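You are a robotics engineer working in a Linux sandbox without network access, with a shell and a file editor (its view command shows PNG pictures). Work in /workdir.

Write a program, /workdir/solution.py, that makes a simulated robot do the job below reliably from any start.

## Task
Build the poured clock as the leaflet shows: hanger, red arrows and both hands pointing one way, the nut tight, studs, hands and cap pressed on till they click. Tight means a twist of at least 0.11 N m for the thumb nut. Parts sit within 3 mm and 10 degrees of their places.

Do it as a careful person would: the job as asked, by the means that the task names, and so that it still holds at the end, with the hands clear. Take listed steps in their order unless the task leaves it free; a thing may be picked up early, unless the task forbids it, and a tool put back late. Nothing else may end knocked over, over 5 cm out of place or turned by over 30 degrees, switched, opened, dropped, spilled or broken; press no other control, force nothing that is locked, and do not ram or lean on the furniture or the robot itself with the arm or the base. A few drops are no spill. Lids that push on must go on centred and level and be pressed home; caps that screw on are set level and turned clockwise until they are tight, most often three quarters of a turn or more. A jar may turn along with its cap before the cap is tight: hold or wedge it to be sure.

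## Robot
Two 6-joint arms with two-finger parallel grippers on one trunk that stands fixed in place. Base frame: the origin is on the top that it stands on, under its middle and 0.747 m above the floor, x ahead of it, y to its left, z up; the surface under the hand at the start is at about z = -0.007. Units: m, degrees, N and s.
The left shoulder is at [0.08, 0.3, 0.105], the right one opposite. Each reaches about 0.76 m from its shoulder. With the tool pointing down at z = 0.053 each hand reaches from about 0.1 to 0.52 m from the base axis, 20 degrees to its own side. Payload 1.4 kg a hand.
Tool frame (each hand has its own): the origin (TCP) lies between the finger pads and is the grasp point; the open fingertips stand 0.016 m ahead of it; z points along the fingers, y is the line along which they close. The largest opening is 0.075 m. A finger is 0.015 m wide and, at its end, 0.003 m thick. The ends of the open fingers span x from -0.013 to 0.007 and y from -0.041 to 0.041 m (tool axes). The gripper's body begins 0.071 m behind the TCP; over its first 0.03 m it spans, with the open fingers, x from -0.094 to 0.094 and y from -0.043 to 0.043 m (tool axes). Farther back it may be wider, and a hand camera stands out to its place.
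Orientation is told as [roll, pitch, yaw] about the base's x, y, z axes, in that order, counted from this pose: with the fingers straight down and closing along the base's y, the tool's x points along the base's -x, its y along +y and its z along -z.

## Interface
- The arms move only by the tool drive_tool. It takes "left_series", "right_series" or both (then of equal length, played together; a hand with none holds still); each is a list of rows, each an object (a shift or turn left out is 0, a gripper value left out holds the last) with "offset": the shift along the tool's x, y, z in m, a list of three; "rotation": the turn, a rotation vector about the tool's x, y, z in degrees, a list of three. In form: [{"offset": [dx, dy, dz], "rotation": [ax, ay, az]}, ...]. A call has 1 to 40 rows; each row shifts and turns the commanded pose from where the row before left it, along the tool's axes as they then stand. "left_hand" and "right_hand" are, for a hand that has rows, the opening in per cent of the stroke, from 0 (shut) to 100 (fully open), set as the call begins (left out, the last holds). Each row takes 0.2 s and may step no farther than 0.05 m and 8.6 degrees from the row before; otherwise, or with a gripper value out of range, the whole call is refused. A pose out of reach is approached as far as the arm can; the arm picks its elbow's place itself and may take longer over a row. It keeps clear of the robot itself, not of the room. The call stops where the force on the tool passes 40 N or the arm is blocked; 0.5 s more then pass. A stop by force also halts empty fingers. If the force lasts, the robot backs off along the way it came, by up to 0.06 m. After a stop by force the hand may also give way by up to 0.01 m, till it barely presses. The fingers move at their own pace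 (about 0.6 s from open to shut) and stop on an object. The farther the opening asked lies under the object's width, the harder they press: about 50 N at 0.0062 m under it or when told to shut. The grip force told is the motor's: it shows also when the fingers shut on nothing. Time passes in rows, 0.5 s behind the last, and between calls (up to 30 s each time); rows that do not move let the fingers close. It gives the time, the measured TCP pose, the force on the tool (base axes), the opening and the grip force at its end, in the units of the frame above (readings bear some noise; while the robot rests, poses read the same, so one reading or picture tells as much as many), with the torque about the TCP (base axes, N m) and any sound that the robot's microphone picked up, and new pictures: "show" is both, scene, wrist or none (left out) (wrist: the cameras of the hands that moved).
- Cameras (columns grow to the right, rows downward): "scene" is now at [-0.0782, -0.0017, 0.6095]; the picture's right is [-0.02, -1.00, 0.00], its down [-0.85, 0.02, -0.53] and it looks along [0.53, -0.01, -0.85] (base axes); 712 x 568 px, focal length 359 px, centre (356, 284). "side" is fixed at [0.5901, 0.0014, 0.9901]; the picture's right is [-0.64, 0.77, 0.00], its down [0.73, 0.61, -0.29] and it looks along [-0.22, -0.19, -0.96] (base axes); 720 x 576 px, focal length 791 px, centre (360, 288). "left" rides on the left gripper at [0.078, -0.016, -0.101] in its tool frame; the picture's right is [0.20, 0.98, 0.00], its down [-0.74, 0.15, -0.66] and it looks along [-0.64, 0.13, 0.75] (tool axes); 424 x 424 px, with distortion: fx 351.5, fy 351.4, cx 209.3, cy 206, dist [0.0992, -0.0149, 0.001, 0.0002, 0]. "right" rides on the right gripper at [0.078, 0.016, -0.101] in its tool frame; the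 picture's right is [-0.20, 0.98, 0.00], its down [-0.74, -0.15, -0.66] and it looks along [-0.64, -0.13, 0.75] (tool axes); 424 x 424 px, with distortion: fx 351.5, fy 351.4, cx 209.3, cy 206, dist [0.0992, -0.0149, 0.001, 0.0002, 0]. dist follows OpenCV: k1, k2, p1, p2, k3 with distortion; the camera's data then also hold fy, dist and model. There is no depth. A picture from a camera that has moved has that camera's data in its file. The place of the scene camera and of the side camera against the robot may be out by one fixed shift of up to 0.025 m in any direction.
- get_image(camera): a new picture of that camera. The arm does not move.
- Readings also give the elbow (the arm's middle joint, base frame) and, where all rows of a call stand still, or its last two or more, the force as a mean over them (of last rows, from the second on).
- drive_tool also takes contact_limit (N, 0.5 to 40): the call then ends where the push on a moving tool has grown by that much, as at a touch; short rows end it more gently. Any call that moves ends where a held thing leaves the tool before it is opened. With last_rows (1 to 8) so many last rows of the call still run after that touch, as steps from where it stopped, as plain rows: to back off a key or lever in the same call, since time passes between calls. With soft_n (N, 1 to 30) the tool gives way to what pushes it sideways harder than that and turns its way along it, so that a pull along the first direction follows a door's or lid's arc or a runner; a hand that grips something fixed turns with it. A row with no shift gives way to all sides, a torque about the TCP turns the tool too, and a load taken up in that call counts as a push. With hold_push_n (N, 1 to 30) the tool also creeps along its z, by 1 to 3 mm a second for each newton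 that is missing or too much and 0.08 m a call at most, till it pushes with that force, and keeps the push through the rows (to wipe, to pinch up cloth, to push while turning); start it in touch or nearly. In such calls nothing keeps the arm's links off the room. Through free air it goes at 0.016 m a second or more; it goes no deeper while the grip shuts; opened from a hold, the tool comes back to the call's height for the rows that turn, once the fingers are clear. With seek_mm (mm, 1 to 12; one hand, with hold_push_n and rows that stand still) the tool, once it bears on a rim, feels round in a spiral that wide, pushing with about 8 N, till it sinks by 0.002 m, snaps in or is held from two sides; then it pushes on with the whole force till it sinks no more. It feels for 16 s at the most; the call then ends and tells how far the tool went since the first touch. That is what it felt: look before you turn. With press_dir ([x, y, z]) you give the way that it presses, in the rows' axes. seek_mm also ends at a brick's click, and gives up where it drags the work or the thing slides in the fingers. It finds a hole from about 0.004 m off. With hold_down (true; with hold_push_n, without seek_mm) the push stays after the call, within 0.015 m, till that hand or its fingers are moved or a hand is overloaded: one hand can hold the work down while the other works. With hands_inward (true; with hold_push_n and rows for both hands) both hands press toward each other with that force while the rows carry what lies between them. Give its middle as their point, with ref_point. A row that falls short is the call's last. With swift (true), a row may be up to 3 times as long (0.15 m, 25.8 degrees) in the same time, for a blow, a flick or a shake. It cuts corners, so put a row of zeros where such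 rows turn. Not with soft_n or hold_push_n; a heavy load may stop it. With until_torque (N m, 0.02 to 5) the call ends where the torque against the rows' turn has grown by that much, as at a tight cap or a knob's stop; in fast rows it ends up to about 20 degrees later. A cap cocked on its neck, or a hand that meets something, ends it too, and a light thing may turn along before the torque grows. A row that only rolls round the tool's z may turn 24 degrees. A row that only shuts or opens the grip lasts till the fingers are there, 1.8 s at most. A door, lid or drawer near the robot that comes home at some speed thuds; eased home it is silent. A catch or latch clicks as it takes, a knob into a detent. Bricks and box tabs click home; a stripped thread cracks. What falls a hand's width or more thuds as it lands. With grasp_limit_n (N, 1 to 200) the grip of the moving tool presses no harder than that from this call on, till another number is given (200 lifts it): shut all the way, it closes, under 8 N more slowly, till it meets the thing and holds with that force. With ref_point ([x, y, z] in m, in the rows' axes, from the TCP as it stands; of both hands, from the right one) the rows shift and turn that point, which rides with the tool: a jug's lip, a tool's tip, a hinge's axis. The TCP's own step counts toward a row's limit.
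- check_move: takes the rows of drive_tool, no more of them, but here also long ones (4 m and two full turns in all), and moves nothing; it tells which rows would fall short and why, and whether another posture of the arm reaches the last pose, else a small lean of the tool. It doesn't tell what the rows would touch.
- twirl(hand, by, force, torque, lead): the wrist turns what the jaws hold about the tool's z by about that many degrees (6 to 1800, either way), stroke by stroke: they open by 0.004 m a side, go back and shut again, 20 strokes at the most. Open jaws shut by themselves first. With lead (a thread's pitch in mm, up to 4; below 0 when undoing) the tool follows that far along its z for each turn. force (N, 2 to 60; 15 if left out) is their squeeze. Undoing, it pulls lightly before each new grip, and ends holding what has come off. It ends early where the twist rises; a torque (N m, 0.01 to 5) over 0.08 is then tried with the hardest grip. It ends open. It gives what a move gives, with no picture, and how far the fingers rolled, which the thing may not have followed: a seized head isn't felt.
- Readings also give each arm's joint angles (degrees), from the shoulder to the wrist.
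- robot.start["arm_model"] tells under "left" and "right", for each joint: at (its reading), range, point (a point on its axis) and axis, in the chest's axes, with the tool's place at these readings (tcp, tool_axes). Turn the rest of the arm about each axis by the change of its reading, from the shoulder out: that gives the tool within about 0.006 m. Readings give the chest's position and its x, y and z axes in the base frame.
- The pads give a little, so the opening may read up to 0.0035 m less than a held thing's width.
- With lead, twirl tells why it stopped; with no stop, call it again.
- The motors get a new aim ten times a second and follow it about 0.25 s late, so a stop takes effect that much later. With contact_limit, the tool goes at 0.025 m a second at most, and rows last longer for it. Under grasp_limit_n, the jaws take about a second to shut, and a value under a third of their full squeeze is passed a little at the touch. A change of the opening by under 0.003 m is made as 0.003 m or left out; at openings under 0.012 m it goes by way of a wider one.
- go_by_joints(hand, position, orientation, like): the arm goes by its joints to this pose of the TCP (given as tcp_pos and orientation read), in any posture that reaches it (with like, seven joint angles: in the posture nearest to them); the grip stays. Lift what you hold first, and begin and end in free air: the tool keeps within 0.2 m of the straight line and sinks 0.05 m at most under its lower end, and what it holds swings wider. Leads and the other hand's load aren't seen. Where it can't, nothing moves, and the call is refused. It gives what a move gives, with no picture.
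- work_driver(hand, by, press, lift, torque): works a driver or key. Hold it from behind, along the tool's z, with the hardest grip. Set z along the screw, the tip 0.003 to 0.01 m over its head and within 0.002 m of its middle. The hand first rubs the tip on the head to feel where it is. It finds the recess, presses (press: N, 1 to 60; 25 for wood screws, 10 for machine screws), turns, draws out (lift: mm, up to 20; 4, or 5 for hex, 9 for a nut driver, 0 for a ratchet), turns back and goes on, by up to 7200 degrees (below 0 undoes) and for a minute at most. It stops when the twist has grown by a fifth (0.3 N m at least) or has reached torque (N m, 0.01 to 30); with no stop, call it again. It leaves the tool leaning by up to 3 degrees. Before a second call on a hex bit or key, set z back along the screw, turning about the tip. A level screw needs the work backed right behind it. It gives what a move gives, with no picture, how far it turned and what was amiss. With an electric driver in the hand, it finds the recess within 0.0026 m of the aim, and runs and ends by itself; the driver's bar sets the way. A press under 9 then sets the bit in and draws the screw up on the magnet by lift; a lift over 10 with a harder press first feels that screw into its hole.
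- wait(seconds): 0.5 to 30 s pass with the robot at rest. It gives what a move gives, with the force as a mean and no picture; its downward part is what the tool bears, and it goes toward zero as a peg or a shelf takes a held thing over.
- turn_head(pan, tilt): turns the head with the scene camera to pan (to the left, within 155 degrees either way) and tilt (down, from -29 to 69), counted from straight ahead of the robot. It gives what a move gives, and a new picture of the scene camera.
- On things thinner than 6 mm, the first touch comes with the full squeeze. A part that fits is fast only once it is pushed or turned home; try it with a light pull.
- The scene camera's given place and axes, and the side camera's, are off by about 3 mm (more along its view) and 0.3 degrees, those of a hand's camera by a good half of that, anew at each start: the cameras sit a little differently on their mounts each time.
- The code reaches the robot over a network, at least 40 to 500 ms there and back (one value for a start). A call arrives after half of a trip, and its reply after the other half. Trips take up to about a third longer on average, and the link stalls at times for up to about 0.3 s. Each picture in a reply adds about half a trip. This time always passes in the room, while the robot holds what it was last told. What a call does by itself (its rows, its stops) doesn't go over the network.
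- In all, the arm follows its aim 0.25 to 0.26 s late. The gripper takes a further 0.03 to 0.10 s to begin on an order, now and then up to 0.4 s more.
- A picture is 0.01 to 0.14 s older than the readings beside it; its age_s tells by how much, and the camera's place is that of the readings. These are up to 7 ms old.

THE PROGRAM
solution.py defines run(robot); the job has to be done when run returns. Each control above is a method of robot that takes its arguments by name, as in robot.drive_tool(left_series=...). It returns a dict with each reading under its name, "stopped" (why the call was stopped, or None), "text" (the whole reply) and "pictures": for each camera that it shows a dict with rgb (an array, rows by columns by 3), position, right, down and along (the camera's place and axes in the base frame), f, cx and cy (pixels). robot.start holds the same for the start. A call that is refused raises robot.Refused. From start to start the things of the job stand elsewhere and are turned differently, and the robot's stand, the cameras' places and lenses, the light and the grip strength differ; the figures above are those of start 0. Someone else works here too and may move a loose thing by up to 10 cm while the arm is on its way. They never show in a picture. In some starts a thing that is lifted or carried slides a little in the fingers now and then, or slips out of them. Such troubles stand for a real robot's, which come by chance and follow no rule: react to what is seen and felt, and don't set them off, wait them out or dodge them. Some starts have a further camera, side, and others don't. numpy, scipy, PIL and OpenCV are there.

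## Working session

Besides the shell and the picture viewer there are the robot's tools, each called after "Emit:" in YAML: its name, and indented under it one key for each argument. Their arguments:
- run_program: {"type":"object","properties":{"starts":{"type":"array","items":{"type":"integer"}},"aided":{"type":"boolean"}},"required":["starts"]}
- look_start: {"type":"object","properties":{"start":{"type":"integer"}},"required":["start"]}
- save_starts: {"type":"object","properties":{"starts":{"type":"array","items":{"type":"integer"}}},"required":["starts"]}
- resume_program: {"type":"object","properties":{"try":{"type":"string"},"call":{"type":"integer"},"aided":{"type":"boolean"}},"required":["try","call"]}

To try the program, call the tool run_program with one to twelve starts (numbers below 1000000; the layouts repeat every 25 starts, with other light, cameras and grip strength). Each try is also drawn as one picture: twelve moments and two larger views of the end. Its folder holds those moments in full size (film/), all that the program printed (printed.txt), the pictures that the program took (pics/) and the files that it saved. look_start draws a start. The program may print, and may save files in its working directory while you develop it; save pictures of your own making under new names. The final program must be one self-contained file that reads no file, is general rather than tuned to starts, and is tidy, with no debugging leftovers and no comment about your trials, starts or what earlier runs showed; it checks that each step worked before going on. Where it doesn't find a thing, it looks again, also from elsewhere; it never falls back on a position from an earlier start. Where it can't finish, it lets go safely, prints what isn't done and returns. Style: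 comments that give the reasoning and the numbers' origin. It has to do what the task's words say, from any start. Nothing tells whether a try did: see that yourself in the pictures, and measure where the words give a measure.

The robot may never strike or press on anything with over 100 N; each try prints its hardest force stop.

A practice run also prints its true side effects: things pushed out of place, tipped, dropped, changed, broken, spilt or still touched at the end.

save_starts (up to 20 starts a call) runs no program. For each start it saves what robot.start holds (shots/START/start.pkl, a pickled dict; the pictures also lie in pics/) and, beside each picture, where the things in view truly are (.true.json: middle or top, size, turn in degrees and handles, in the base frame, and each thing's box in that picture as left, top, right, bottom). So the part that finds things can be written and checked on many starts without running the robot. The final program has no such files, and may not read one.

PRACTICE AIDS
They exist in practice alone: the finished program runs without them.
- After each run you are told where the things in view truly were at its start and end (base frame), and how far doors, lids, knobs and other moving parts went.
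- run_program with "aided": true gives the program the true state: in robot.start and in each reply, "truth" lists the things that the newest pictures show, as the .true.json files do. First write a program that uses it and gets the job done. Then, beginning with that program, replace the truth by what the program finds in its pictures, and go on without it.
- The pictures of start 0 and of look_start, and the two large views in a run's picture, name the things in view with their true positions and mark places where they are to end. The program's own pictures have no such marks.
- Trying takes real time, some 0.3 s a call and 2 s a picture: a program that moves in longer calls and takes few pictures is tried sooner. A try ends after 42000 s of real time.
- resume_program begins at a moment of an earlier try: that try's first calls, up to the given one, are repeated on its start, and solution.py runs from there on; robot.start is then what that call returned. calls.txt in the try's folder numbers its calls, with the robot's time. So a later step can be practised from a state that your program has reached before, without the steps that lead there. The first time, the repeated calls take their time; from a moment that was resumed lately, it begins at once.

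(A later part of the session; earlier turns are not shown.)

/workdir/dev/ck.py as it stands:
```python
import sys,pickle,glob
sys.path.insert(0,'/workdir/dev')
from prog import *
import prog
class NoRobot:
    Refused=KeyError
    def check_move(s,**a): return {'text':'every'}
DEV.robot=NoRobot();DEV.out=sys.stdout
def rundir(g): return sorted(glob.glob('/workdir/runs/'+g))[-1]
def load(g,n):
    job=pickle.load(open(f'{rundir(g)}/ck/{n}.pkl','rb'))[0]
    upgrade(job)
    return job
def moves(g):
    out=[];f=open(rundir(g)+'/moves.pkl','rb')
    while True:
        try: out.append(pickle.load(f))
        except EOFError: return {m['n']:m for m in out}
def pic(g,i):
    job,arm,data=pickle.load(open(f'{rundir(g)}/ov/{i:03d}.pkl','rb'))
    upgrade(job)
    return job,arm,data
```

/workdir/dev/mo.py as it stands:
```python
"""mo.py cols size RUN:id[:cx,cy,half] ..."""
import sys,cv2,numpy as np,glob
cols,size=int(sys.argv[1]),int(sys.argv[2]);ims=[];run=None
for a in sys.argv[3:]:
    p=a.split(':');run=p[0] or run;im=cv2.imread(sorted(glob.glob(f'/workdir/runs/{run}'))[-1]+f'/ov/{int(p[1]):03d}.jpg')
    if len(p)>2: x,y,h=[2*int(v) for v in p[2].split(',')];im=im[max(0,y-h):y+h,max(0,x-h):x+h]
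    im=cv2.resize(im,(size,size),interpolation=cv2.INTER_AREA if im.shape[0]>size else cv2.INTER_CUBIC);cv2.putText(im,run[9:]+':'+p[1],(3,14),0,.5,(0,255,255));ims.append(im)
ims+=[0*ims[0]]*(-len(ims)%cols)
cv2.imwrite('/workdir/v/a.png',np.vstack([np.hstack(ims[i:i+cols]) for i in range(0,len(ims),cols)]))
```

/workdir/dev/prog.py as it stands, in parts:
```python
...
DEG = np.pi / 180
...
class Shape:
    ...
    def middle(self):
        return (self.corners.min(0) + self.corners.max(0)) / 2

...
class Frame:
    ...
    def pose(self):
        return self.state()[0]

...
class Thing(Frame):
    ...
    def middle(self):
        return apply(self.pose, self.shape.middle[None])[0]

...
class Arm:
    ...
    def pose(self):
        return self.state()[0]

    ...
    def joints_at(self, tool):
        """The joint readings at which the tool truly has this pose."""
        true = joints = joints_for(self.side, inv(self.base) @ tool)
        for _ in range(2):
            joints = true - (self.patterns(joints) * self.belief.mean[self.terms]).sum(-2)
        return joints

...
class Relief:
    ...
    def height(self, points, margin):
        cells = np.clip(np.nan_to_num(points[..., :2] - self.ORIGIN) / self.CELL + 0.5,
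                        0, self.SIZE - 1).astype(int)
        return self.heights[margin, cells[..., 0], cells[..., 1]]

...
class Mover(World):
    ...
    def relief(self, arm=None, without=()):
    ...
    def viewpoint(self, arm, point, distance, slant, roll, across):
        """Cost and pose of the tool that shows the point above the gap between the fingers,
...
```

Emit:
run_program:
  starts: [47,43,31,52,54,55,58,61,62,64]
  aided: true

```text
start 47: the program ran to its end; ended at 1174 s after 797 calls; force stops 0; side effects: none; picture: runs/079_start47/film.png
truly, at the start (base frame, m): clock holder middle [0.422, -0.221, 0.015], turned -53.0 degrees; clock movement middle [0.252, -0.262, 0.027], turned 32.0 degrees; steel hanger middle [0.454, -0.423, 0.018], turned -28.0 degrees; rubber washer middle [0.389, -0.546, 0.018], turned -118.0 degrees; poured dial middle [0.209, -0.079, 0.036], turned -71.0 degrees; steel washer middle [0.434, -0.57, 0.018], turned -118.0 degrees; thumb nut middle [0.478, -0.593, 0.021], turned -118.0 degrees; hour stud middle [0.322, -0.347, 0.006], turned 0.0 degrees; hour stud middle [0.571, -0.541, 0.006], turned 49.0 degrees; hour stud middle [0.638, -0.579, 0.006], turned 174.0 degrees; hour stud middle [0.36, -0.484, 0.006], turned -15.0 degrees; hour hand middle [0.52, -0.438, 0.02], turned 152.0 degrees; minute hand middle [0.558, -0.474, 0.02], turned 152.0 degrees; red cap middle [0.249, -0.145, 0.005], turned -142.0 degrees; parts board middle [0.482, -0.499, 0.011], turned -28.0 degrees
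truly, at the end (base frame, m): clock holder middle [0.422, -0.221, 0.015], turned -53.0 degrees; clock movement middle [0.411, -0.229, 0.039], turned -52.0 degrees; steel hanger middle [0.432, -0.217, 0.028], turned -58.0 degrees; rubber washer middle [0.411, -0.23, 0.031], turned -80.0 degrees; poured dial middle [0.411, -0.23, 0.034], turned -57.0 degrees; steel washer middle [0.411, -0.23, 0.038], turned -81.0 degrees; thumb nut middle [0.411, -0.229, 0.043], turned -79.0 degrees; hour stud middle [0.361, -0.262, 0.039], turned 15.0 degrees; hour stud middle [0.444, -0.28, 0.039], turned 73.0 degrees; hour stud middle [0.462, -0.197, 0.039], turned 124.0 degrees; hour stud middle [0.379, -0.18, 0.039], turned -46.0 degrees; hour hand middle [0.424, -0.22, 0.053], turned -53.0 degrees; minute hand middle [0.435, -0.211, 0.06], turned -53.0 degrees; red cap middle [0.411, -0.229, 0.069], turned -165.0 degrees; wooden puck middle [0.209, -0.079, 0.016], turned -111.0 degrees
the stud is not seen where it should be
The clock is built.

start 43: the program ran to its end; ended at 967 s after 650 calls; force stops 0; side effects: none; picture: runs/079_start43/film.png
truly, at the start (base frame, m): clock holder middle [0.444, 0.102, 0.014], turned 10.0 degrees; clock movement middle [0.164, 0.283, 0.026], turned -80.0 degrees; steel hanger middle [0.451, -0.132, 0.016], turned -106.0 degrees; rubber washer middle [0.318, -0.093, 0.017], turned 164.0 degrees; poured dial middle [0.391, 0.348, 0.035], turned -146.0 degrees; steel washer middle [0.304, -0.141, 0.016], turned 164.0 degrees; thumb nut middle [0.29, -0.189, 0.02], turned 164.0 degrees; hour stud middle [0.188, 0.141, 0.004], turned 160.0 degrees; hour stud middle [0.174, 0.021, 0.004], turned 164.0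 degrees; hour stud middle [0.335, 0.043, 0.004], turned 47.0 degrees; hour stud middle [0.281, 0.045, 0.004], turned 83.0 degrees; hour hand middle [0.45, -0.199, 0.019], turned 74.0 degrees; minute hand middle [0.423, -0.243, 0.019], turned 74.0 degrees; red cap middle [0.313, 0.091, 0.004], turned -152.0 degrees; wooden puck middle [0.391, 0.348, 0.015], turned 174.0 degrees; parts board middle [0.383, -0.174, 0.01], turned -106.0 degrees
truly, at the end (base frame, m): clock holder middle [0.444, 0.102, 0.014], turned 10.0 degrees; clock movement middle [0.447, 0.089, 0.038], turned 10.0 degrees; steel hanger middle [0.444, 0.113, 0.027], turned 8.0 degrees; rubber washer middle [0.447, 0.089, 0.029], turned -175.0 degrees; poured dial middle [0.447, 0.09, 0.033], turned 9.0 degrees; steel washer middle [0.447, 0.089, 0.036], turned -179.0 degrees; thumb nut middle [0.447, 0.089, 0.041], turned -173.0 degrees; hour stud middle [0.456, 0.03, 0.038], turned 168.0 degrees; hour stud middle [0.438, 0.149, 0.038], turned -148.0 degrees; hour stud middle [0.388, 0.08, 0.038], turned 64.0 degrees; hour stud middle [0.507, 0.099, 0.038], turned 111.0 degrees; hour hand middle [0.445, 0.106, 0.052], turned 6.0 degrees; minute hand middle [0.442, 0.119, 0.058], turned 9.0 degrees; red cap middle [0.447, 0.089, 0.068], turned 107.0 degrees; wooden puck middle [0.392, 0.347, 0.015], turned 174.0 degrees; parts board middle [0.383, -0.174, 0.01], turned -106.0 degrees
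The clock is built.

start 31: the program ran to its end; ended at 1038 s after 653 calls; force stops 0; side effects: none; picture: runs/079_start31/film.png
truly, at the start (base frame, m): clock holder middle [0.374, -0.222, 0.013], turned -104.0 degrees; clock movement middle [0.147, -0.108, 0.025], turned -165.0 degrees; steel hanger middle [0.361, -0.406, 0.015], turned -86.0 degrees; rubber washer middle [0.222, -0.416, 0.016], turned -176.0 degrees; poured dial middle [0.411, 0.094, 0.034], turned -151.0 degrees; steel washer middle [0.226, -0.465, 0.015], turned -176.0 degrees; thumb nut middle [0.229, -0.515, 0.018], turned -176.0 degrees; hour stud middle [0.476, -0.092, 0.003], turned 31.0 degrees; hour stud middle [0.501, -0.398, 0.003], turned -65.0 degrees; hour stud middle [0.153, -0.184, 0.003], turned 38.0 degrees; hour stud middle [0.262, -0.468, 0.011], turned 173.0 degrees; hour hand middle [0.383, -0.469, 0.017], turned 94.0 degrees; minute hand middle [0.373, -0.52, 0.017], turned 94.0 degrees; red cap middle [0.415, -0.076, 0.002], turned -137.0 degrees; parts board middle [0.311, -0.469, 0.009], turned -86.0 degrees; wooden puck middle [0.411, 0.094, 0.014], turned 169.0 degrees
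truly, at the end (base frame, m): clock holder middle [0.374, -0.222, 0.013], turned -104.0 degrees; clock movement middle [0.362, -0.219, 0.037], turned -104.0 degrees; steel hanger middle [0.386, -0.225, 0.026], turned -104.0 degrees; rubber washer middle [0.362, -0.219, 0.028], turned -128.0 degrees; poured dial middle [0.362, -0.219, 0.032], turned -105.0 degrees; steel washer middle [0.362, -0.219, 0.035], turned -102.0 degrees; thumb nut middle [0.362, -0.219, 0.04], turned -121.0 degrees; hour stud middle [0.42, -0.234, 0.037], turned -14.0 degrees; hour stud middle [0.377, -0.16, 0.036], turned -30.0 degrees; hour stud middle [0.304, -0.203, 0.036], turned 23.0 degrees; hour stud middle [0.347, -0.277, 0.037], turned -162.0 degrees; hour hand middle [0.378, -0.223, 0.05], turned -105.0 degrees; minute hand middle [0.392, -0.226, 0.057], turned -105.0 degrees; red cap middle [0.362, -0.219, 0.066], turned -150.0 degrees; parts board middle [0.311, -0.469, 0.009], turned -86.0 degrees; wooden puck middle [0.411, 0.094, 0.014], turned 169.0 degrees
the right arm stopped: stopped in row 7 (right hand): the held thing left the tool; the commanded pose is now the measured one
the stud has left the fingers
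The clock is built.

start 52: the program ran to its end; ended at 948 s after 607 calls; force stops 0; side effects: none; picture: runs/079_start52/film.png
truly, at the start (base frame, m): clock holder middle [0.427, 0.157, 0.009], turned -171.0 degrees; clock movement middle [0.168, 0.162, 0.021], turned -47.0 degrees; steel hanger middle [0.454, -0.034, 0.011], turned -79.0 degrees; rubber washer middle [0.318, -0.06, 0.012], turned -169.0 degrees; poured dial middle [0.372, 0.362, 0.03], turned -127.0 degrees; steel washer middle [0.327, -0.109, 0.011], turned -169.0 degrees; thumb nut middle [0.337, -0.159, 0.014], turned -169.0 degrees; hour stud middle [0.164, 0.044, -0.001], turned 60.0 degrees; hour stud middle [0.278, 0.028, -0.001], turned -88.0 degrees; hour stud middle [0.563, -0.126, -0.001], turned 179.0 degrees; hour stud middle [0.423, 0.029, -0.001], turned 87.0 degrees; hour hand middle [0.484, -0.095, 0.013], turned 101.0 degrees; minute hand middle [0.48, -0.146, 0.013], turned 101.0 degrees; red cap middle [0.282, 0.157, -0.002], turned -28.0 degrees; parts board middle [0.413, -0.103, 0.005], turned -79.0 degrees; leaflet middle [0.657, 0.124, 0.125], turned -84.0 degrees
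truly, at the end (base frame, m): clock holder middle [0.437, 0.213, 0.009], turned -172.0 degrees; clock movement middle [0.435, 0.226, 0.033], turned -172.0 degrees; steel hanger middle [0.437, 0.202, 0.022], turned -177.0 degrees; rubber washer middle [0.435, 0.226, 0.024], turned -121.0 degrees; poured dial middle [0.435, 0.226, 0.028], turned -169.0 degrees; steel washer middle [0.435, 0.225, 0.031], turned -124.0 degrees; thumb nut middle [0.435, 0.226, 0.036], turned -130.0 degrees; hour stud middle [0.446, 0.167, 0.032], turned 111.0 degrees; hour stud middle [0.424, 0.285, 0.032], turned -46.0 degrees; hour stud middle [0.494, 0.237, 0.033], turned -151.0 degrees; hour stud middle [0.376, 0.214, 0.032], turned 109.0 degrees; hour hand middle [0.437, 0.209, 0.046], turned -174.0 degrees; minute hand middle [0.439, 0.196, 0.053], turned -174.0 degrees; red cap middle [0.435, 0.226, 0.062], turned -10.0 degrees; wooden puck middle [0.372, 0.362, 0.01], turned -167.0 degrees
the holder is not seen where it should be
The clock is built.

start 54: the program ran to its end; ended at 476 s after 370 calls; force stops 0; side effects: none; picture: runs/079_start54/film.png
truly, at the start (base frame, m): clock holder middle [0.547, -0.199, 0.014], turned -141.0 degrees; clock movement middle [0.417, -0.461, 0.026], turned -109.0 degrees; steel hanger middle [0.633, -0.351, 0.017], turned -44.0 degrees; rubber washer middle [0.537, -0.452, 0.017], turned -134.0 degrees; poured dial middle [0.293, -0.057, 0.035], turned -72.0 degrees; steel washer middle [0.573, -0.486, 0.017], turned -134.0 degrees; thumb nut middle [0.609, -0.521, 0.02], turned -134.0 degrees; hour stud middle [0.738, -0.337, 0.005], turned 80.0 degrees; hour stud middle [0.49, -0.368, 0.005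], turned -20.0 degrees; hour stud middle [0.675, -0.299, 0.005], turned -28.0 degrees; hour stud middle [0.509, -0.529, 0.005], turned 18.0 degrees; hour hand middle [0.693, -0.383, 0.019], turned 136.0 degrees; minute hand middle [0.719, -0.428, 0.019], turned 136.0 degrees; red cap middle [0.226, -0.342, 0.004], turned -151.0 degrees; leaflet middle [0.661, 0.003, 0.131], turned -52.0 degrees
truly, at the end (base frame, m): clock holder middle [0.547, -0.199, 0.014], turned -141.0 degrees; clock movement middle [0.417, -0.461, 0.026], turned -109.0 degrees; steel hanger middle [0.633, -0.351, 0.017], turned -44.0 degrees; rubber washer middle [0.537, -0.452, 0.017], turned -134.0 degrees; poured dial middle [0.293, -0.057, 0.035], turned -72.0 degrees; steel washer middle [0.573, -0.486, 0.017], turned -134.0 degrees; thumb nut middle [0.609, -0.521, 0.02], turned -134.0 degrees; hour stud middle [0.738, -0.337, 0.005], turned 80.0 degrees; hour stud middle [0.49, -0.368, 0.005], turned -20.0 degrees; hour stud middle [0.675, -0.299, 0.005], turned -28.0 degrees; hour stud middle [0.509, -0.529, 0.005], turned 18.0 degrees; hour hand middle [0.693, -0.383, 0.019], turned 136.0 degrees; minute hand middle [0.719, -0.428, 0.019], turned 136.0 degrees; red cap middle [0.226, -0.342, 0.004], turned -151.0 degrees
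the movement is nowhere to be seen
the movement is nowhere to be seen
the movement is nowhere to be seen
Stopping: the kit was not found.
Not done: movement, hanger, rubber washer, dial, steel washer, thumb nut, stud, stud, stud, stud, hour hand, minute hand, cap

start 55: the program ran to its end; ended at 984 s after 702 calls; force stops 0; side effects: none; picture: runs/079_start55/film.png
truly, at the start (base frame, m): clock holder middle [0.343, 0.05, 0.011], turned 71.0 degrees; clock movement middle [0.141, 0.056, 0.023], turned -71.0 degrees; steel hanger middle [0.37, -0.14, 0.013], turned -80.0 degrees; rubber washer middle [0.233, -0.164, 0.014], turned -170.0 degrees; poured dial middle [0.355, 0.321, 0.032], turned -172.0 degrees; steel washer middle [0.242, -0.213, 0.013], turned -170.0 degrees; thumb nut middle [0.251, -0.263, 0.016], turned -170.0 degrees; hour stud middle [0.333, -0.221, 0.008], turned -79.0 degrees; hour stud middle [0.119, 0.138, 0.001], turned 83.0 degrees; hour stud middle [0.114, -0.037, 0.001], turned -140.0 degrees; hour stud middle [0.132, -0.107, 0.001], turned -28.0 degrees; hour hand middle [0.399, -0.201, 0.016], turned 100.0 degrees; minute hand middle [0.394, -0.252, 0.016], turned 100.0 degrees; red cap middle [0.061, -0.057, 0.0], turned 136.0 degrees; wooden puck middle [0.355, 0.321, 0.012], turned 148.0 degrees; parts board middle [0.328, -0.208, 0.007], turned -80.0 degrees
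truly, at the end (base frame, m): clock holder middle [0.343, 0.05, 0.011], turned 71.0 degrees; clock movement middle [0.355, 0.047, 0.035], turned 71.0 degrees; steel hanger middle [0.333, 0.055, 0.024], turned 69.0 degrees; rubber washer middle [0.356, 0.047, 0.026], turned -158.0 degrees; poured dial middle [0.355, 0.047, 0.03], turned 68.0 degrees; steel washer middle [0.355, 0.047, 0.033], turned -161.0 degrees; thumb nut middle [0.355, 0.047, 0.038], turned -126.0 degrees; hour stud middle [0.411, 0.024, 0.035], turned 163.0 degrees; hour stud middle [0.377, 0.102, 0.035], turned 102.0 degrees; hour stud middle [0.3, 0.069, 0.035], turned -101.0 degrees; hour stud middle [0.333, -0.009, 0.035], turned -50.0 degrees; hour hand middle [0.34, 0.052, 0.048], turned 72.0 degrees; minute hand middle [0.326, 0.056, 0.055], turned 73.0 degrees; red cap middle [0.355, 0.047, 0.064], turned 107.0 degrees; wooden puck middle [0.355, 0.321, 0.012], turned 148.0 degrees; parts board middle [0.328, -0.208, 0.007], turned -80.0 degrees
The clock is built.

start 58: the program ran to its end; ended at 1506 s after 977 calls; force stops 0; side effects: none; picture: runs/079_start58/film.png
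truly, at the start (base frame, m): clock holder middle [0.405, 0.092, 0.013], turned 176.0 degrees; clock movement middle [0.23, 0.154, 0.026], turned 48.0 degrees; steel hanger middle [0.484, -0.106, 0.016], turned -91.0 degrees; rubber washer middle [0.345, -0.104, 0.017], turned 179.0 degrees; poured dial middle [0.446, 0.36, 0.035], turned -112.0 degrees; steel washer middle [0.344, -0.154, 0.016], turned 179.0 degrees; thumb nut middle [0.343, -0.204, 0.019], turned 179.0 degrees; hour stud middle [0.388, -0.297, 0.004], turned 80.0 degrees; hour stud middle [0.255, -0.199, 0.004], turned -146.0 degrees; hour stud middle [0.391, -0.264, 0.004], turned 133.0 degrees; hour stud middle [0.17, 0.034, 0.004], turned 35.0 degrees; hour hand middle [0.501, -0.172, 0.018], turned 89.0 degrees; minute hand middle [0.486, -0.222, 0.018], turned 89.0 degrees; red cap middle [0.416, -0.039, 0.003], turned -144.0 degrees; parts board middle [0.429, -0.166, 0.01], turned -91.0 degrees; leaflet middle [0.677, 0.015, 0.13], turned -88.0 degrees
truly, at the end (base frame, m): clock holder middle [0.405, 0.092, 0.013], turned 176.0 degrees; clock movement middle [0.405, 0.104, 0.038], turned 176.0 degrees; steel hanger middle [0.405, 0.08, 0.027], turned 178.0 degrees; rubber washer middle [0.405, 0.105, 0.029], turned -167.0 degrees; poured dial middle [0.405, 0.105, 0.033], turned 177.0 degrees; steel washer middle [0.405, 0.104, 0.036], turned -156.0 degrees; thumb nut middle [0.405, 0.104, 0.041], turned -167.0 degrees; hour stud middle [0.465, 0.101, 0.037], turned 126.0 degrees; hour stud middle [0.402, 0.045, 0.037], turned -120.0 degrees; hour stud middle [0.391, -0.264, 0.004], turned 133.0 degrees; hour stud middle [0.345, 0.108, 0.037], turned 71.0 degrees; hour hand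 middle [0.501, -0.172, 0.018], turned 89.0 degrees; minute hand middle [0.486, -0.221, 0.018], turned 89.0 degrees; red cap middle [0.416, -0.039, 0.003], turned -144.0 degrees; wooden puck middle [0.446, 0.36, 0.015], turned -152.0 degrees; parts board middle [0.429, -0.166, 0.01], turned -91.0 degrees
the stud went down beside its place
the stud is nowhere to be seen
the stud is nowhere to be seen
the stud is nowhere to be seen
the stud is nowhere to be seen
Stopping: the stud could not be put in its place.
Not done: stud, hour hand, minute hand, cap

start 61: the program ran to its end; ended at 1100 s after 718 calls; force stops 0; side effects: none; picture: runs/079_start61/film.png
truly, at the start (base frame, m): clock holder middle [0.383, 0.171, 0.008], turned -8.0 degrees; clock movement middle [0.212, 0.19, 0.02], turned 83.0 degrees; steel hanger middle [0.455, -0.069, 0.01], turned -94.0 degrees; rubber washer middle [0.316, -0.058, 0.011], turned 176.0 degrees; poured dial middle [0.346, 0.355, 0.029], turned -152.0 degrees; steel washer middle [0.312, -0.108, 0.01], turned 176.0 degrees; thumb nut middle [0.308, -0.158, 0.014], turned 176.0 degrees; hour stud middle [0.482, -0.26, -0.002], turned -77.0 degrees; hour stud middle [0.252, -0.191, -0.002], turned 128.0 degrees; hour stud middle [0.233, 0.076, -0.002], turned 81.0 degrees; hour stud middle [0.21, 0.032, -0.002], turned -116.0 degrees; hour hand middle [0.467, -0.135, 0.013], turned 86.0 degrees; minute hand middle [0.45, -0.184, 0.013], turned 86.0 degrees; red cap middle [0.261, 0.0, -0.002], turned 72.0 degrees; wooden puck middle [0.346, 0.355, 0.009], turned 168.0 degrees; parts board middle [0.396, -0.125, 0.004], turned -94.0 degrees
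truly, at the end (base frame, m): clock holder middle [0.383, 0.171, 0.008], turned -8.0 degrees; clock movement middle [0.381, 0.158, 0.032], turned -8.0 degrees; steel hanger middle [0.384, 0.181, 0.021], turned -7.0 degrees; rubber washer middle [0.38, 0.158, 0.023], turned -148.0 degrees; poured dial middle [0.381, 0.157, 0.027], turned -5.0 degrees; steel washer middle [0.38, 0.157, 0.03], turned -143.0 degrees; thumb nut middle [0.381, 0.158, 0.035], turned -143.0 degrees; hour stud middle [0.375, 0.097, 0.032], turned -34.0 degrees; hour stud middle [0.44, 0.152, 0.032], turned 173.0 degrees; hour stud middle [0.386, 0.217, 0.032], turned 116.0 degrees; hour stud middle [0.321, 0.163, 0.032], turned -81.0 degrees; hour hand middle [0.383, 0.174, 0.046], turned -9.0 degrees; minute hand middle [0.386, 0.188, 0.052], turned -10.0 degrees; red cap middle [0.381, 0.158, 0.062], turned 103.0 degrees; wooden puck middle [0.346, 0.355, 0.009], turned 168.0 degrees
the hour hand is not seen where it should be
The clock is built.

start 62: the program ran to its end; ended at 1010 s after 689 calls; force stops 0; side effects: none; picture: runs/079_start62/film.png
truly, at the start (base frame, m): clock holder middle [0.392, 0.01, 0.015], turned 80.0 degrees; clock movement middle [0.306, 0.207, 0.027], turned 134.0 degrees; steel hanger middle [0.38, -0.167, 0.017], turned -87.0 degrees; rubber washer middle [0.241, -0.173, 0.018], turned -177.0 degrees; poured dial middle [0.478, 0.298, 0.036], turned -124.0 degrees; steel washer middle [0.244, -0.223, 0.017], turned -177.0 degrees; thumb nut middle [0.246, -0.273, 0.02], turned -177.0 degrees; hour stud middle [0.351, -0.196, 0.012], turned -175.0 degrees; hour stud middle [0.243, -0.317, 0.013], turned 98.0 degrees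; hour stud middle [0.49, -0.165, 0.005], turned -145.0 degrees; hour stud middle [0.159, -0.157, 0.005], turned 54.0 degrees; hour hand middle [0.401, -0.231, 0.019], turned 93.0 degrees; minute hand middle [0.389, -0.281, 0.019], turned 93.0 degrees; red cap middle [0.179, 0.087, 0.004], turned 135.0 degrees; wooden puck middle [0.478, 0.298, 0.016], turned -164.0 degrees; parts board middle [0.329, -0.229, 0.011], turned -87.0 degrees
truly, at the end (base frame, m): clock holder middle [0.392, 0.01, 0.015], turned 80.0 degrees; clock movement middle [0.403, 0.007, 0.039], turned 80.0 degrees; steel hanger middle [0.38, 0.01, 0.028], turned 84.0 degrees; rubber washer middle [0.403, 0.007, 0.03], turned -175.0 degrees; poured dial middle [0.404, 0.008, 0.034], turned 82.0 degrees; thumb nut middle [0.403, 0.007, 0.042], turned -129.0 degrees; hour stud middle [0.413, 0.067, 0.038], turned -63.0 degrees; hour stud middle [0.464, -0.001, 0.038], turned 170.0 degrees; hour stud middle [0.345, 0.016, 0.039], turned -153.0 degrees; hour stud middle [0.396, -0.052, 0.038], turned 53.0 degrees; hour hand middle [0.387, 0.01, 0.052], turned 81.0 degrees; minute hand middle [0.374, 0.012, 0.059], turned 82.0 degrees; red cap middle [0.403, 0.007, 0.068], turned 54.0 degrees; parts board middle [0.329, -0.229, 0.011], turned -87.0 degrees; wooden puck middle [0.477, 0.298, 0.016], turned -164.0 degrees
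The clock is built.

start 64: the program ran to its end; ended at 1220 s after 760 calls; force stops 0; side effects: none; picture: runs/079_start64/film.png
truly, at the start (base frame, m): clock holder middle [0.269, 0.113, 0.012], turned 23.0 degrees; clock movement middle [0.102, 0.07, 0.024], turned 118.0 degrees; steel hanger middle [0.347, -0.124, 0.014], turned -94.0 degrees; rubber washer middle [0.208, -0.115, 0.015], turned 176.0 degrees; poured dial middle [0.262, 0.315, 0.033], turned -170.0 degrees; steel washer middle [0.205, -0.165, 0.014], turned 176.0 degrees; thumb nut middle [0.202, -0.215, 0.017], turned 176.0 degrees; hour stud middle [0.125, -0.248, 0.002], turned -57.0 degrees; hour stud middle [0.106, -0.061, 0.002], turned -60.0 degrees; hour stud middle [0.456, -0.123, 0.002], turned -143.0 degrees; hour stud middle [0.466, -0.031, 0.002], turned 3.0 degrees; hour hand middle [0.36, -0.19, 0.016], turned 86.0 degrees; minute hand middle [0.343, -0.239, 0.016], turned 86.0 degrees; red cap middle [0.421, 0.049, 0.001], turned 73.0 degrees; wooden puck middle [0.262, 0.315, 0.013], turned 150.0 degrees; parts board middle [0.289, -0.18, 0.008], turned -94.0 degrees
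truly, at the end (base frame, m): clock holder middle [0.269, 0.113, 0.012], turned 23.0 degrees; clock movement middle [0.275, 0.101, 0.036], turned 23.0 degrees; steel hanger middle [0.266, 0.124, 0.025], turned 22.0 degrees; rubber washer middle [0.275, 0.101, 0.027], turned -154.0 degrees; poured dial middle [0.274, 0.101, 0.031], turned 21.0 degrees; steel washer middle [0.274, 0.101, 0.034], turned 157.0 degrees; thumb nut middle [0.275, 0.101, 0.039], turned -138.0 degrees; hour stud middle [0.296, 0.045, 0.036], turned -86.0 degrees; hour stud middle [0.33, 0.123, 0.036], turned -7.0 degrees; hour stud middle [0.253, 0.157, 0.036], turned -101.0 degrees; hour stud middle [0.218, 0.08, 0.036], turned 63.0 degrees; hour hand middle [0.269, 0.117, 0.049], turned 21.0 degrees; minute hand middle [0.264, 0.13, 0.056], turned 22.0 degrees; red cap middle [0.275, 0.101, 0.065], turned 96.0 degrees; wooden puck middle [0.264, 0.312, 0.013], turned 150.0 degrees; parts board middle [0.289, -0.18, 0.008], turned -94.0 degrees
the movement is not seen where it should be
The clock is built.
```

```bash
cd /workdir/runs/079_start54; grep "move" log.txt | cut -c1-260 | head -14; cd ../079_start58; grep -n "TRUE stud\|^==\|TROUBLE" log.txt | cut -c1-130 | head -8;  sed -n 1,200p log.txt | grep -B1 "stud" | cut -c1-200 | sed -n 1,60p
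```

```text
   p5:  hold(272 0.98 0.9 m0.9)=3.43 hold(272 0.74 0.7 m0.9)=2.52 hold(279 0.63 0.6 m0.3)=2.30 hold(268 0.57 0.6 m0.8)=2.23 boar(278 0.94 0.8 m0.6)=3.13 boar(281 0.80 0.9 m0.5)=2.39 boar!(338 0.35 0.7 m0.5) boar!(329 0.43 0.4 m0.4) dial(190 0.87 0.9 m0.6)=3.40
   p11:  boar(239 0.97 0.9 m1.2) move(167 0.93 0.8 m0.8) thum(49 0.92 0.8 m0.2) rubb(43 0.88 0.8 m0.3) stee(30 0.83 0.1 m1.0) stee(30 0.80 0.1 m1.0)
   p12:  boar(294 0.99 0.9 m0.5) move(154 0.95 1.0 m0.3) thum(48 0.96 0.9 m0.5) stee(32 0.75 0.1 m0.4) stee!(32 0.72 0.1 m0.4) hang(30 0.87 0.1 m0.7) rubb(22 0.91 0.9 m0.5)
   p13:  boar(269 0.97 0.9 m1.5) move(155 0.92 0.9 m0.5) hang(58 0.83 0.1 m0.8) hang(60 0.85 0.1 m0.6) rubb(35 0.94 0.8 m0.8) thum(29 0.83 0.3 m0.1) thum(29 0.83 0.3 m0.1) stee(23 0.78 0.1 m0.3)
   p14:  boar(173 0.99 0.9 m0.8) thum(52 0.98 0.9 m0.5) stee(39 0.85 0.1 m0.5) stee(39 0.87 0.1 m0.4) rubb(19 1.00 0.9 m0.3) move(172 0.83 0.9 m0.6)=3.60 move(179 0.75 0.5 m0.5)=2.28 move(177 0.73 0.5 m0.5)=2.26 move(175 0.74 0.5 m0.5)=2.27
   p15:  boar(295 0.98 0.9 m0.4) move(151 0.92 1.0 m0.6) thum(46 0.93 0.9 m0.2) stee!(33 0.67 0.1 m0.5) stee!(33 0.70 0.1 m0.5) hang(32 0.91 0.1 m0.5) rubb(19 0.79 0.9 m0.2)
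   p16:  boar(278 0.98 0.9 m0.8) move(150 0.95 0.9 m0.8) hang(64 0.86 0.1 m1.3) rubb(35 0.94 0.8 m0.7) thum!(30 0.80 0.2 m0.2) stee(23 0.87 0.1 m0.4)
   p17:  boar(245 1.00 0.9 m0.3) thum(44 0.91 1.0 m0.4) rubb(36 0.92 0.8 m0.1) stee(29 0.93 0.1 m0.5) move(109 0.94 1.0 m0.2)=3.57 move(113 0.83 0.5 m0.3)=2.35 move(118 0.81 0.5 m0.3)=2.33
   p18:  boar(287 0.99 0.9 m1.0) move(153 0.93 0.8 m0.4) thum(43 0.95 0.9 m0.3) stee(33 0.76 0.1 m0.3) stee(33 0.73 0.1 m0.3) hang(28 0.89 0.1 m0.4) rubb!(17 0.76 0.9 m0.2)
   p19:  boar(273 0.97 0.9 m0.6) move(155 0.95 0.9 m0.3) hang(60 0.88 0.0 m1.0) rubb(29 1.00 0.7 m0.6) thum(30 0.87 0.1 m0.3) stee!(22 0.77 0.1 m0.4)
   p20:  move(58 0.83 1.0 m0.4)=3.89 move!(94 0.47 0.5 m0.1) move!(93 0.58 0.4 m0.6) move!(96 0.39 0.5 m0.2)
   p21:  boar(284 1.00 0.9 m0.8) move(149 0.95 0.8 m0.3) thum(48 0.96 0.9 m0.3) stee(33 0.73 0.1 m0.5) stee(33 0.73 0.1 m0.5) hang(28 0.89 0.1 m0.2) rubb(23 0.96 0.9 m0.4)
   p22:  boar(287 0.97 0.9 m0.6) move(160 0.96 1.0 m0.4) hang(63 0.84 0.0 m0.9) hang(59 0.88 0.1 m0.6) rubb(34 0.94 0.7 m0.7) thum(30 0.97 0.1 m0.4) stee(23 0.78 0.1 m0.3)
   p23:  move!(88 0.58 0.4 m0.3) move!(81 0.41 0.4 m0.2) move!(90 0.54 0.4 m0.5) move!(85 0.44 0.4 m0.4)
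28:   TRUE stud [ 255. -199.    4.] z [-3. 11.] yaw -146.0 tilt 0 | est [ 246.1 -202.3    4.8] yaw 0.0 tilt 0.0
33:   TRUE stud [170.  34.   4.] z [-3. 11.] yaw 35.0 tilt 0 | est [164.4  29.8   5.6] yaw 0.0 tilt 0.0
47:   TRUE stud [ 388. -297.    4.] z [-3. 11.] yaw 80.0 tilt 0 | est [ 379.9 -302.1    5.6] yaw 0.0 tilt 0.1
126:== surveyed call 159 real 210s cpu 26s
145:== held movement call 177 real 227s cpu 26s
165:== put movement call 191 real 249s cpu 28s
179:== held hanger call 200 real 262s cpu 29s
201:== put hanger call 215 real 293s cpu 31s
   p12:  move(174 0.89 1.0 m1.4) hold(145 0.93 0.8 m1.9) dial(114 0.93 0.8 m1.3)
specks [(np.float64(3.2), 'stud', array([450., 339.,  46.])), (np.float64(0.5), 'stud', array([164.,  31.,   4.])), (np.float64(0.3), 'cap', array([407., -43.,   4.])), (np.float64(3.2), 'stud', array
  c33 r 11r at [ 252.8 -200.4   57.3] lag [ 1.  -1.4 -2.4] F [ 1.  1. -0.] op 75.0 {'right_hand': 100.0}  
   p13:  boar(238 0.97 0.9 m1.0) thum(75 0.97 1.0 m1.0) rubb(58 0.95 0.8 m0.9) stee(56 0.89 0.4 m0.2) stud(39 0.95 0.8 m0.3)=2.76 stud!(41 0.68 0.6 m0.7) stud!(39 0.72 0.4 m1.0) stud!(40 0.40 0.6 m1.6
  c36 r 13r at [ 243.2 -204.8   34.9] lag [-0.1  0.1 -0.6] F [1. 1. 0.] op 75.0 {'right_hand': 100.0}  
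   p14:  boar(128 0.95 0.3 m1.3) stee(51 0.94 0.4 m2.6) thum(35 0.94 -0.2 m0.4) thum(35 0.94 -0.2 m0.4) hour!(19 0.53 0.9 m1.0) stud(50 1.00 0.8 m0.8)=2.81 stud!(44 0.48 0.8 m0.4) stud!(45 0.40 0.8 m2
   TRUE stud [ 255. -199.    4.] z [-3. 11.] yaw -146.0 tilt 0 | est [ 246.1 -202.3    4.8] yaw 0.0 tilt 0.0
  c39 r 18r at [167.5  34.3  54.2] lag [-3.   1.6  0.2] F [-0. -1. -0.] op 75.0 {'right_hand': 100.0}  
   p15:  move(170 0.90 0.9 m0.7) stud(36 1.00 0.8 m0.4)=2.76 stud!(38 0.42 0.7 m1.8) stud!(45 0.56 0.6 m1.4) stud!(41 0.68 0.5 m0.7) stud!(43 0.53 0.8 m0.8) stud!(42 0.40 0.8 m2.0) stud!(44 0.36 0.8 m
  c42 r 9r at [166.9  26.   34.7] lag [-1.1  0.6 -0.2] F [1. 3. 1.] op 75.0 {'right_hand': 100.0}  
   p16:  hold(153 0.74 0.8 m1.3) hold(152 0.76 0.9 m0.7) dial(113 0.95 0.2 m0.9) move(105 0.90 0.7 m2.7) puck(40 0.90 0.5 m0.3) stud(48 0.96 0.7 m0.8)=2.73 stud!(46 0.48 0.8 m1.2) stud!(40 0.42 0.7 m1
   TRUE stud [170.  34.   4.] z [-3. 11.] yaw 35.0 tilt 0 | est [164.4  29.8   5.6] yaw 0.0 tilt 0.0
--
  c63 r 12r at [ 389.2 -305.5   58.1] lag [-4.   2.1 -3.6] F [ 0. -1. -0.] op 75.0 {'right_hand': 100.0}  
   p20:  boar(157 0.62 0.7 m0.7) boar(153 0.66 0.7 m1.0) stud(36 0.97 0.8 m0.5)=2.72 stud!(41 0.68 0.4 m0.9) stud!(39 0.41 0.6 m1.4) stud!(46 0.37 0.7 m0.9) stud!(44 0.39 0.3 m0.7) stud!(41 0.59 0.6 m
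  c65 r 11r at [ 377.2 -302.3   35.4] lag [-0.1 -0.3 -3. ] F [0. 0. 1.] op 75.0 {'right_hand': 100.0}  
   p21:  boar(78 0.77 0.8 m2.1) boar(82 0.83 0.7 m1.3) stud(52 0.96 0.8 m1.2)=2.80 stud!(41 0.44 1.0 m2.1) stud!(44 0.43 0.7 m2.1) stud!(51 0.31 0.5 m3.0) stud!(43 0.51 0.7 m4.7) stud!(43 0.49 0.8 m2.
   TRUE stud [ 388. -297.    4.] z [-3. 11.] yaw 80.0 tilt 0 | est [ 379.9 -302.1    5.6] yaw 0.0 tilt 0.1
  c67 r 12r at [ 386.1 -273.5   58.7] lag [-0.1  1.1 -4.1] F [-1.  0. -0.] op 75.0 {'right_hand': 100.0}  
   p22:  boar(228 0.94 0.9 m0.6) minu(102 0.94 1.0 m1.9) stud(37 1.00 0.8 m0.3) stud(38 0.97 0.8 m0.6)=2.79 stud(43 0.77 0.6 m0.7)=2.42 stud!(43 0.53 0.7 m1.9) stud!(41 0.41 0.9 m1.9) stud!(42 0.40 0.
  c69 r 20r at [ 376.3 -268.9   35.4] lag [ 0.9  0.8 -2.6] F [-0. -0.  1.] op 75.0 {'right_hand': 100.0}  
   p23:  boar(79 0.84 0.8 m2.1) stud(42 0.79 0.5 m1.0) stud(40 0.75 0.4 m0.3) thum(31 0.81 0.9 m1.0) thum(31 0.81 0.9 m0.6) stud(24 0.75 0.7 m0.5)=0.52 stud!(27 0.41 0.7 m3.2) stud!(26 0.42 0.4 m3.4) 
--
  c79 r 6r at [ 389.6 -271.    55.5] lag [-3.3 -0.4  2. ] F [ 2.  1. -0.] op 75.0 {'right_hand': 100.0}  
   p25:  boar(233 0.92 0.9 m0.6) minu(103 0.98 1.0 m1.0) stud(38 1.00 0.8 m0.5) stud(36 0.97 0.8 m0.6)=2.79 stud(43 0.77 0.5 m1.0)=2.37 stud!(44 0.48 0.6 m0.9) stud!(46 0.37 0.7 m1.2) stud!(44 0.27 0.
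  c81 r 20r at [ 377.2 -266.7   33.7] lag [ 0.1 -1.6 -1.1] F [-1. -1.  1.] op 75.0 {'right_hand': 100.0}  
   p26:  boar(89 0.89 0.8 m1.6) stud!(40 0.80 0.2 m1.0) stud(40 0.82 0.2 m0.2) thum(34 0.79 0.9 m0.5) thum(31 0.81 0.9 m0.3) stud!(22 0.64 0.5 m0.3) stud!(23 0.39 0.6 m3.8) stud!(21 0.43 0.5 m2.8) stu
--
  c94 l 10r at [464.7 354.7  99.4] lag [-0.5 -1.2 -1.1] F [-2.  0. -1.] op 74.6 {'left_hand': 100.0}  
   p31:  dial(213 0.97 0.9 m1.5) stud!(39 0.00 0.6 m0.0) stud!(45 0.00 0.1 m0.0) stud!(42 0.00 0.3 m0.0) stud!(49 0.00 0.2 m0.0) stud!(45 0.02 0.2 m1.0) stud!(43 0.02 0.1 m1.8) stud!(46 0.00 0.2 m0.0)
--
  c104 l 9r at [ 35.4 179.7 110.8] lag [-0.5  2.4 -2.4] F [ 1. -1.  0.] op 74.6 {'left_hand': 100.0}  
   p35:  boar!(69 0.55 0.5 m1.2) boar!(70 0.57 0.5 m1.2) move(55 0.96 0.9 m1.8) stud(21 0.90 0.6 m0.7)
--
  c121 r 16r at [  60.2 -170.6  114.3] lag [-2.7 -2.  -1.7] F [ 0. -0.  2.] op 75.0 {'right_hand': 100.0}  
   p40:  stud(21 0.95 0.7 m1.1)
--
  c124 r 8r at [ 140.7 -200.8  113.4] lag [ 0.9 -2.2  0.2] F [-1. -1. -2.] op 75.0 {'right_hand': 100.0}  
   p41:  boar(207 0.95 0.8 m1.5) rubb(37 0.92 0.8 m0.8) stee(34 0.79 0.1 m0.1) stee(34 0.79 0.1 m0.1) hold(27 1.00 0.7 m0.7) stud(25 1.00 0.8 m1.8) thum(19 0.84 0.9 m0.4)
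--
  c130 r 13r at [ 187.9 -281.   113.6] lag [-2.1 -2.8 -1.1] F [0. 0. 1.] op 75.0 {'right_hand': 100.0}  
   p43:  stud(33 1.00 0.8 m0.5) stud(24 1.00 0.8 m0.9) thum(18 1.00 0.8 m0.3)
--
  c138 l 11r at [278.2  65.3 225.8] lag [ 2.1  0.1 -3.2] F [0. 1. 0.] op 74.6 {'left_hand': 100.0}  
   p45:  boar(506 0.96 0.9 m0.4) hold(395 0.92 0.9 m0.7) hang(60 0.83 0.1 m0.4) hang(59 0.83 0.1 m0.4) thum(57 0.96 1.0 m0.2) rubb(44 0.91 0.8 m0.7) stee(39 0.85 0.0 m0.5) stee(39 0.82 0.0 m0.5) stud(
--
  c142 l 6r at [401.7 300.9  99.9] lag [-0.4  0.3 -1.7] F [ 2. -1. -0.] op 74.6 {'left_hand': 100.0}  
   p47:  dial(342 0.92 0.9 m0.9) stud!(35 0.26 0.4 m3.1) stud!(39 0.18 0.5 m1.5) stud!(39 0.05 0.3 m0.5) stud!(43 0.07 0.5 m0.5) stud!(38 0.05 0.2 m0.7) stud!(41 0.10 0.2 m2.3) stud!(46 0.11 0.4 m1.0)
  c144 l 5r at [394.  397.4  98.2] lag [-0.5  0.9 -0.2] F [-0. -0.  0.] op 74.6 {'left_hand': 100.0}  
   p48:  dial(254 0.87 0.8 m0.3) stud!(37 0.19 0.4 m3.2) stud!(42 0.31 0.6 m2.9) stud!(42 0.14 0.4 m2.9) stud!(41 0.20 0.3 m2.8) stud!(41 0.29 0.5 m4.2) stud!(42 0.07 0.4 m1.9) stud!(45 0.11 0.2 m1.4)
--
  c165 l 24r at [222.2 151.8  50.4] lag [ 1.6 -2.1 -0.7] F [-0. -0.  0.] op 74.6 {'left_hand': 100.0}  
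   p54:  move(214 0.85 1.0 m1.1) stud(29 0.97 0.8 m0.4)
  c167 l 3r at [224.4 149.7  32.5] lag [ 0.5  0.4 -2.6] F [ 1. -2.  2.] op 66.7 {'left_hand': 89.33333333333333}  
   p55:  move(216 0.88 0.9 m1.7) stud(28 1.00 0.7 m0.7)
  c169 l 2r at [224.6 150.   22.8] lag [ 0.7  0.5 -3.4] F [-0. -0.  2.] op 66.7   
   p56:  move(221 0.88 0.9 m0.6) stud(31 1.00 0.8 m1.4)
--
  c171 l 2r at [224.9 149.8  21.6] lag [ 0.7  0.6 -2.6] F [ 0. -0.  0.] op 66.7   
   p57:  move(221 0.88 0.9 m1.0) stud(29 1.00 0.6 m0.5)
```

```bash
cd /workdir/dev; ./E mo.py 3 500 079_start54:11 :12 :13 079_start58:22 :23 :26
```

```text
(no output)
```

View /workdir/v/a.png

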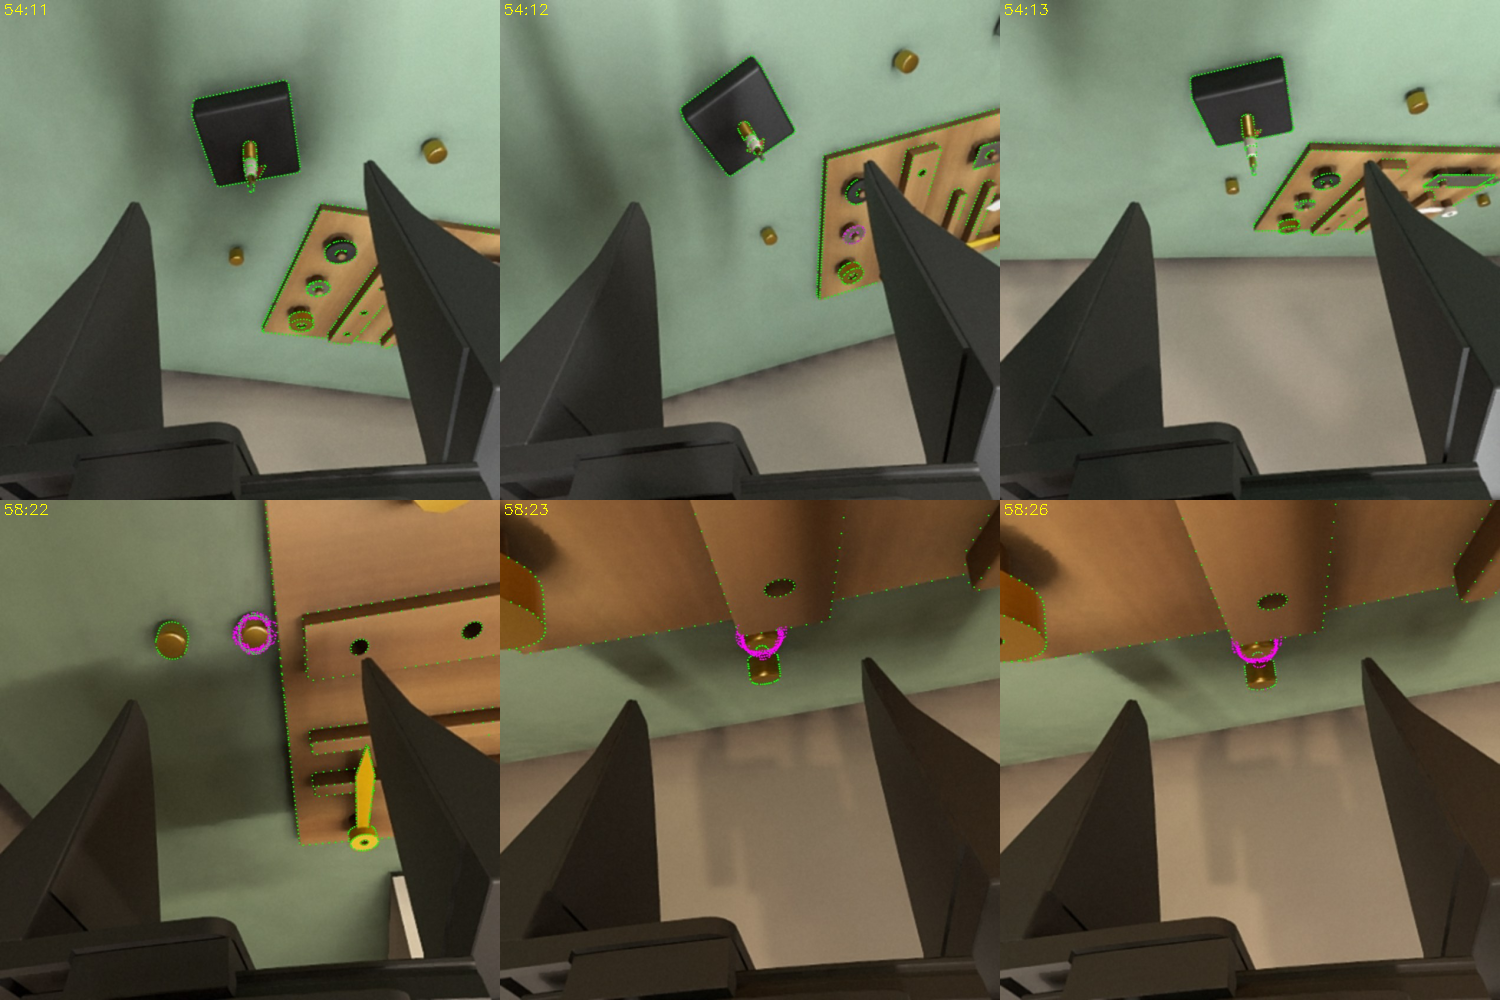

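```bash
cd /workdir/dev; ./E <<'X'
from ck import *
j,arm,data=pic('079_start58',23)
print([ (s.parent is not None, s.middle.round(1)) for s in j.studs], j.table.pose[2,3])
point=np.array([383,-269,5.6]);relief=j.relief(arm)
s=(arm.camera.pose[:3,3]-point);print(norm(s),s/norm(s));s/=norm(s)
rays=point+s*np.c_[12:120:3]-[0,0,6];print((rays[:,2]-relief.height(rays,0))[:12])
for sl,ro in((65,60),(45,-60),(25,0)):
    c,t=j.viewpoint(arm,point,140,sl,ro,(0,0,0));s=((t@arm.camera.local)[:3,3]-point)/140;print(c,s,np.arccos(s[2])/DEG,arm.joints_at(t)/DEG)
X
grep -B14 -A3 "TROUBLE the stud went" ../runs/079_start58/log.txt | cut -c1-170
```

```text
[(True, array([ 246.7, -202.2,    5.7])), (True, array([164.4,  30.1,   5.8])), (True, array([ 380.1, -302.1,    5.7])), (False, array([ 382.9, -269.3,    6.9]))] -1.1321585789232276
139.50599686494502 [0.06 0.9  0.43]
[-2.88 -1.59 -0.31 -9.42 -8.13 -6.85 -5.56 -4.28 -2.99 -1.7  -0.42  0.87]
3.503951864410727 [0.09 0.9  0.42] 65.14075700605383 [ 18.7   20.54 103.61  67.19  36.4  113.91]
5.249281116405057 [0.09 0.9  0.42] 65.14075700605383 [ 18.7   20.54 103.61  67.19  36.4  113.91]
5.42381404160449 [0.09 0.9  0.42] 65.14075700605383 [ 18.7   20.54 103.61  67.19  36.4  113.91]
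   p192:  dial(143 0.85 0.8 m2.9) thum(62 0.85 0.9 m3.3) move(54 0.83 0.5 m1.5) stud(35 0.89 0.8 m0.4) puck(26 0.77 0.5 m1.0)
  c563 r 3r at [458.   96.1  60.7] lag [ 3.5 -2.1  1.9] F [-1. -1. -1.] op 10.7   
   p193:  dial(121 0.87 0.8 m1.9) thum(98 0.91 0.9 m2.2) move(51 0.76 0.5 m1.3) stud(29 0.90 0.8 m0.5)
   miss [ 2.64 -1.15  5.88]
  c565 r 2r at [459.2  97.9  69.2] lag [ 2.4 -3.3 -2.8] F [-4. -4. -1.] op 10.7   
   p194:  dial(119 0.85 0.8 m2.9) thum(72 0.86 0.9 m2.9) move(55 0.76 0.5 m1.1) stud(35 0.94 0.7 m0.3)
   miss [-0.21 -0.19 -2.57]
  c567 r 5r at [460.8  95.6  64.9] lag [ 0.9 -2.  -3. ] F [-1. -1.  0.] op 10.7   
   p195:  dial(114 0.91 0.8 m1.8) thum(82 0.89 0.9 m3.0) move(57 0.82 0.5 m1.1) stud(35 0.89 0.7 m0.3)
   off [0.85 0.01 8.95]
  c569 r 12r at [458.6  94.9  60.3] lag [ -2.6  -6.2 -13.2] F [-3. -0.  3.] op 10.7   
   off ~
   p196:  dial(102 0.76 0.8 m2.0) dial(104 0.87 0.8 m1.2)* thum(100 0.88 0.9 m3.2) move(57 0.91 0.5 m0.5) stud(31 0.77 0.7 m0.2) stud(30 0.90 0.7 m0.3)*
   off [-3.09 -2.95  4.13]
TROUBLE the stud went down beside its place
== trouble call 570 real 1271s cpu 60s
  c571 r 11r at [439.7  76.6 124.4] lag [ 0.4 -1.3  0.1] F [ 1.  2. -1.] op 10.7   
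   check right hand would fall short: row 8 (row 8: the arm can't take that pose from this posture;
```

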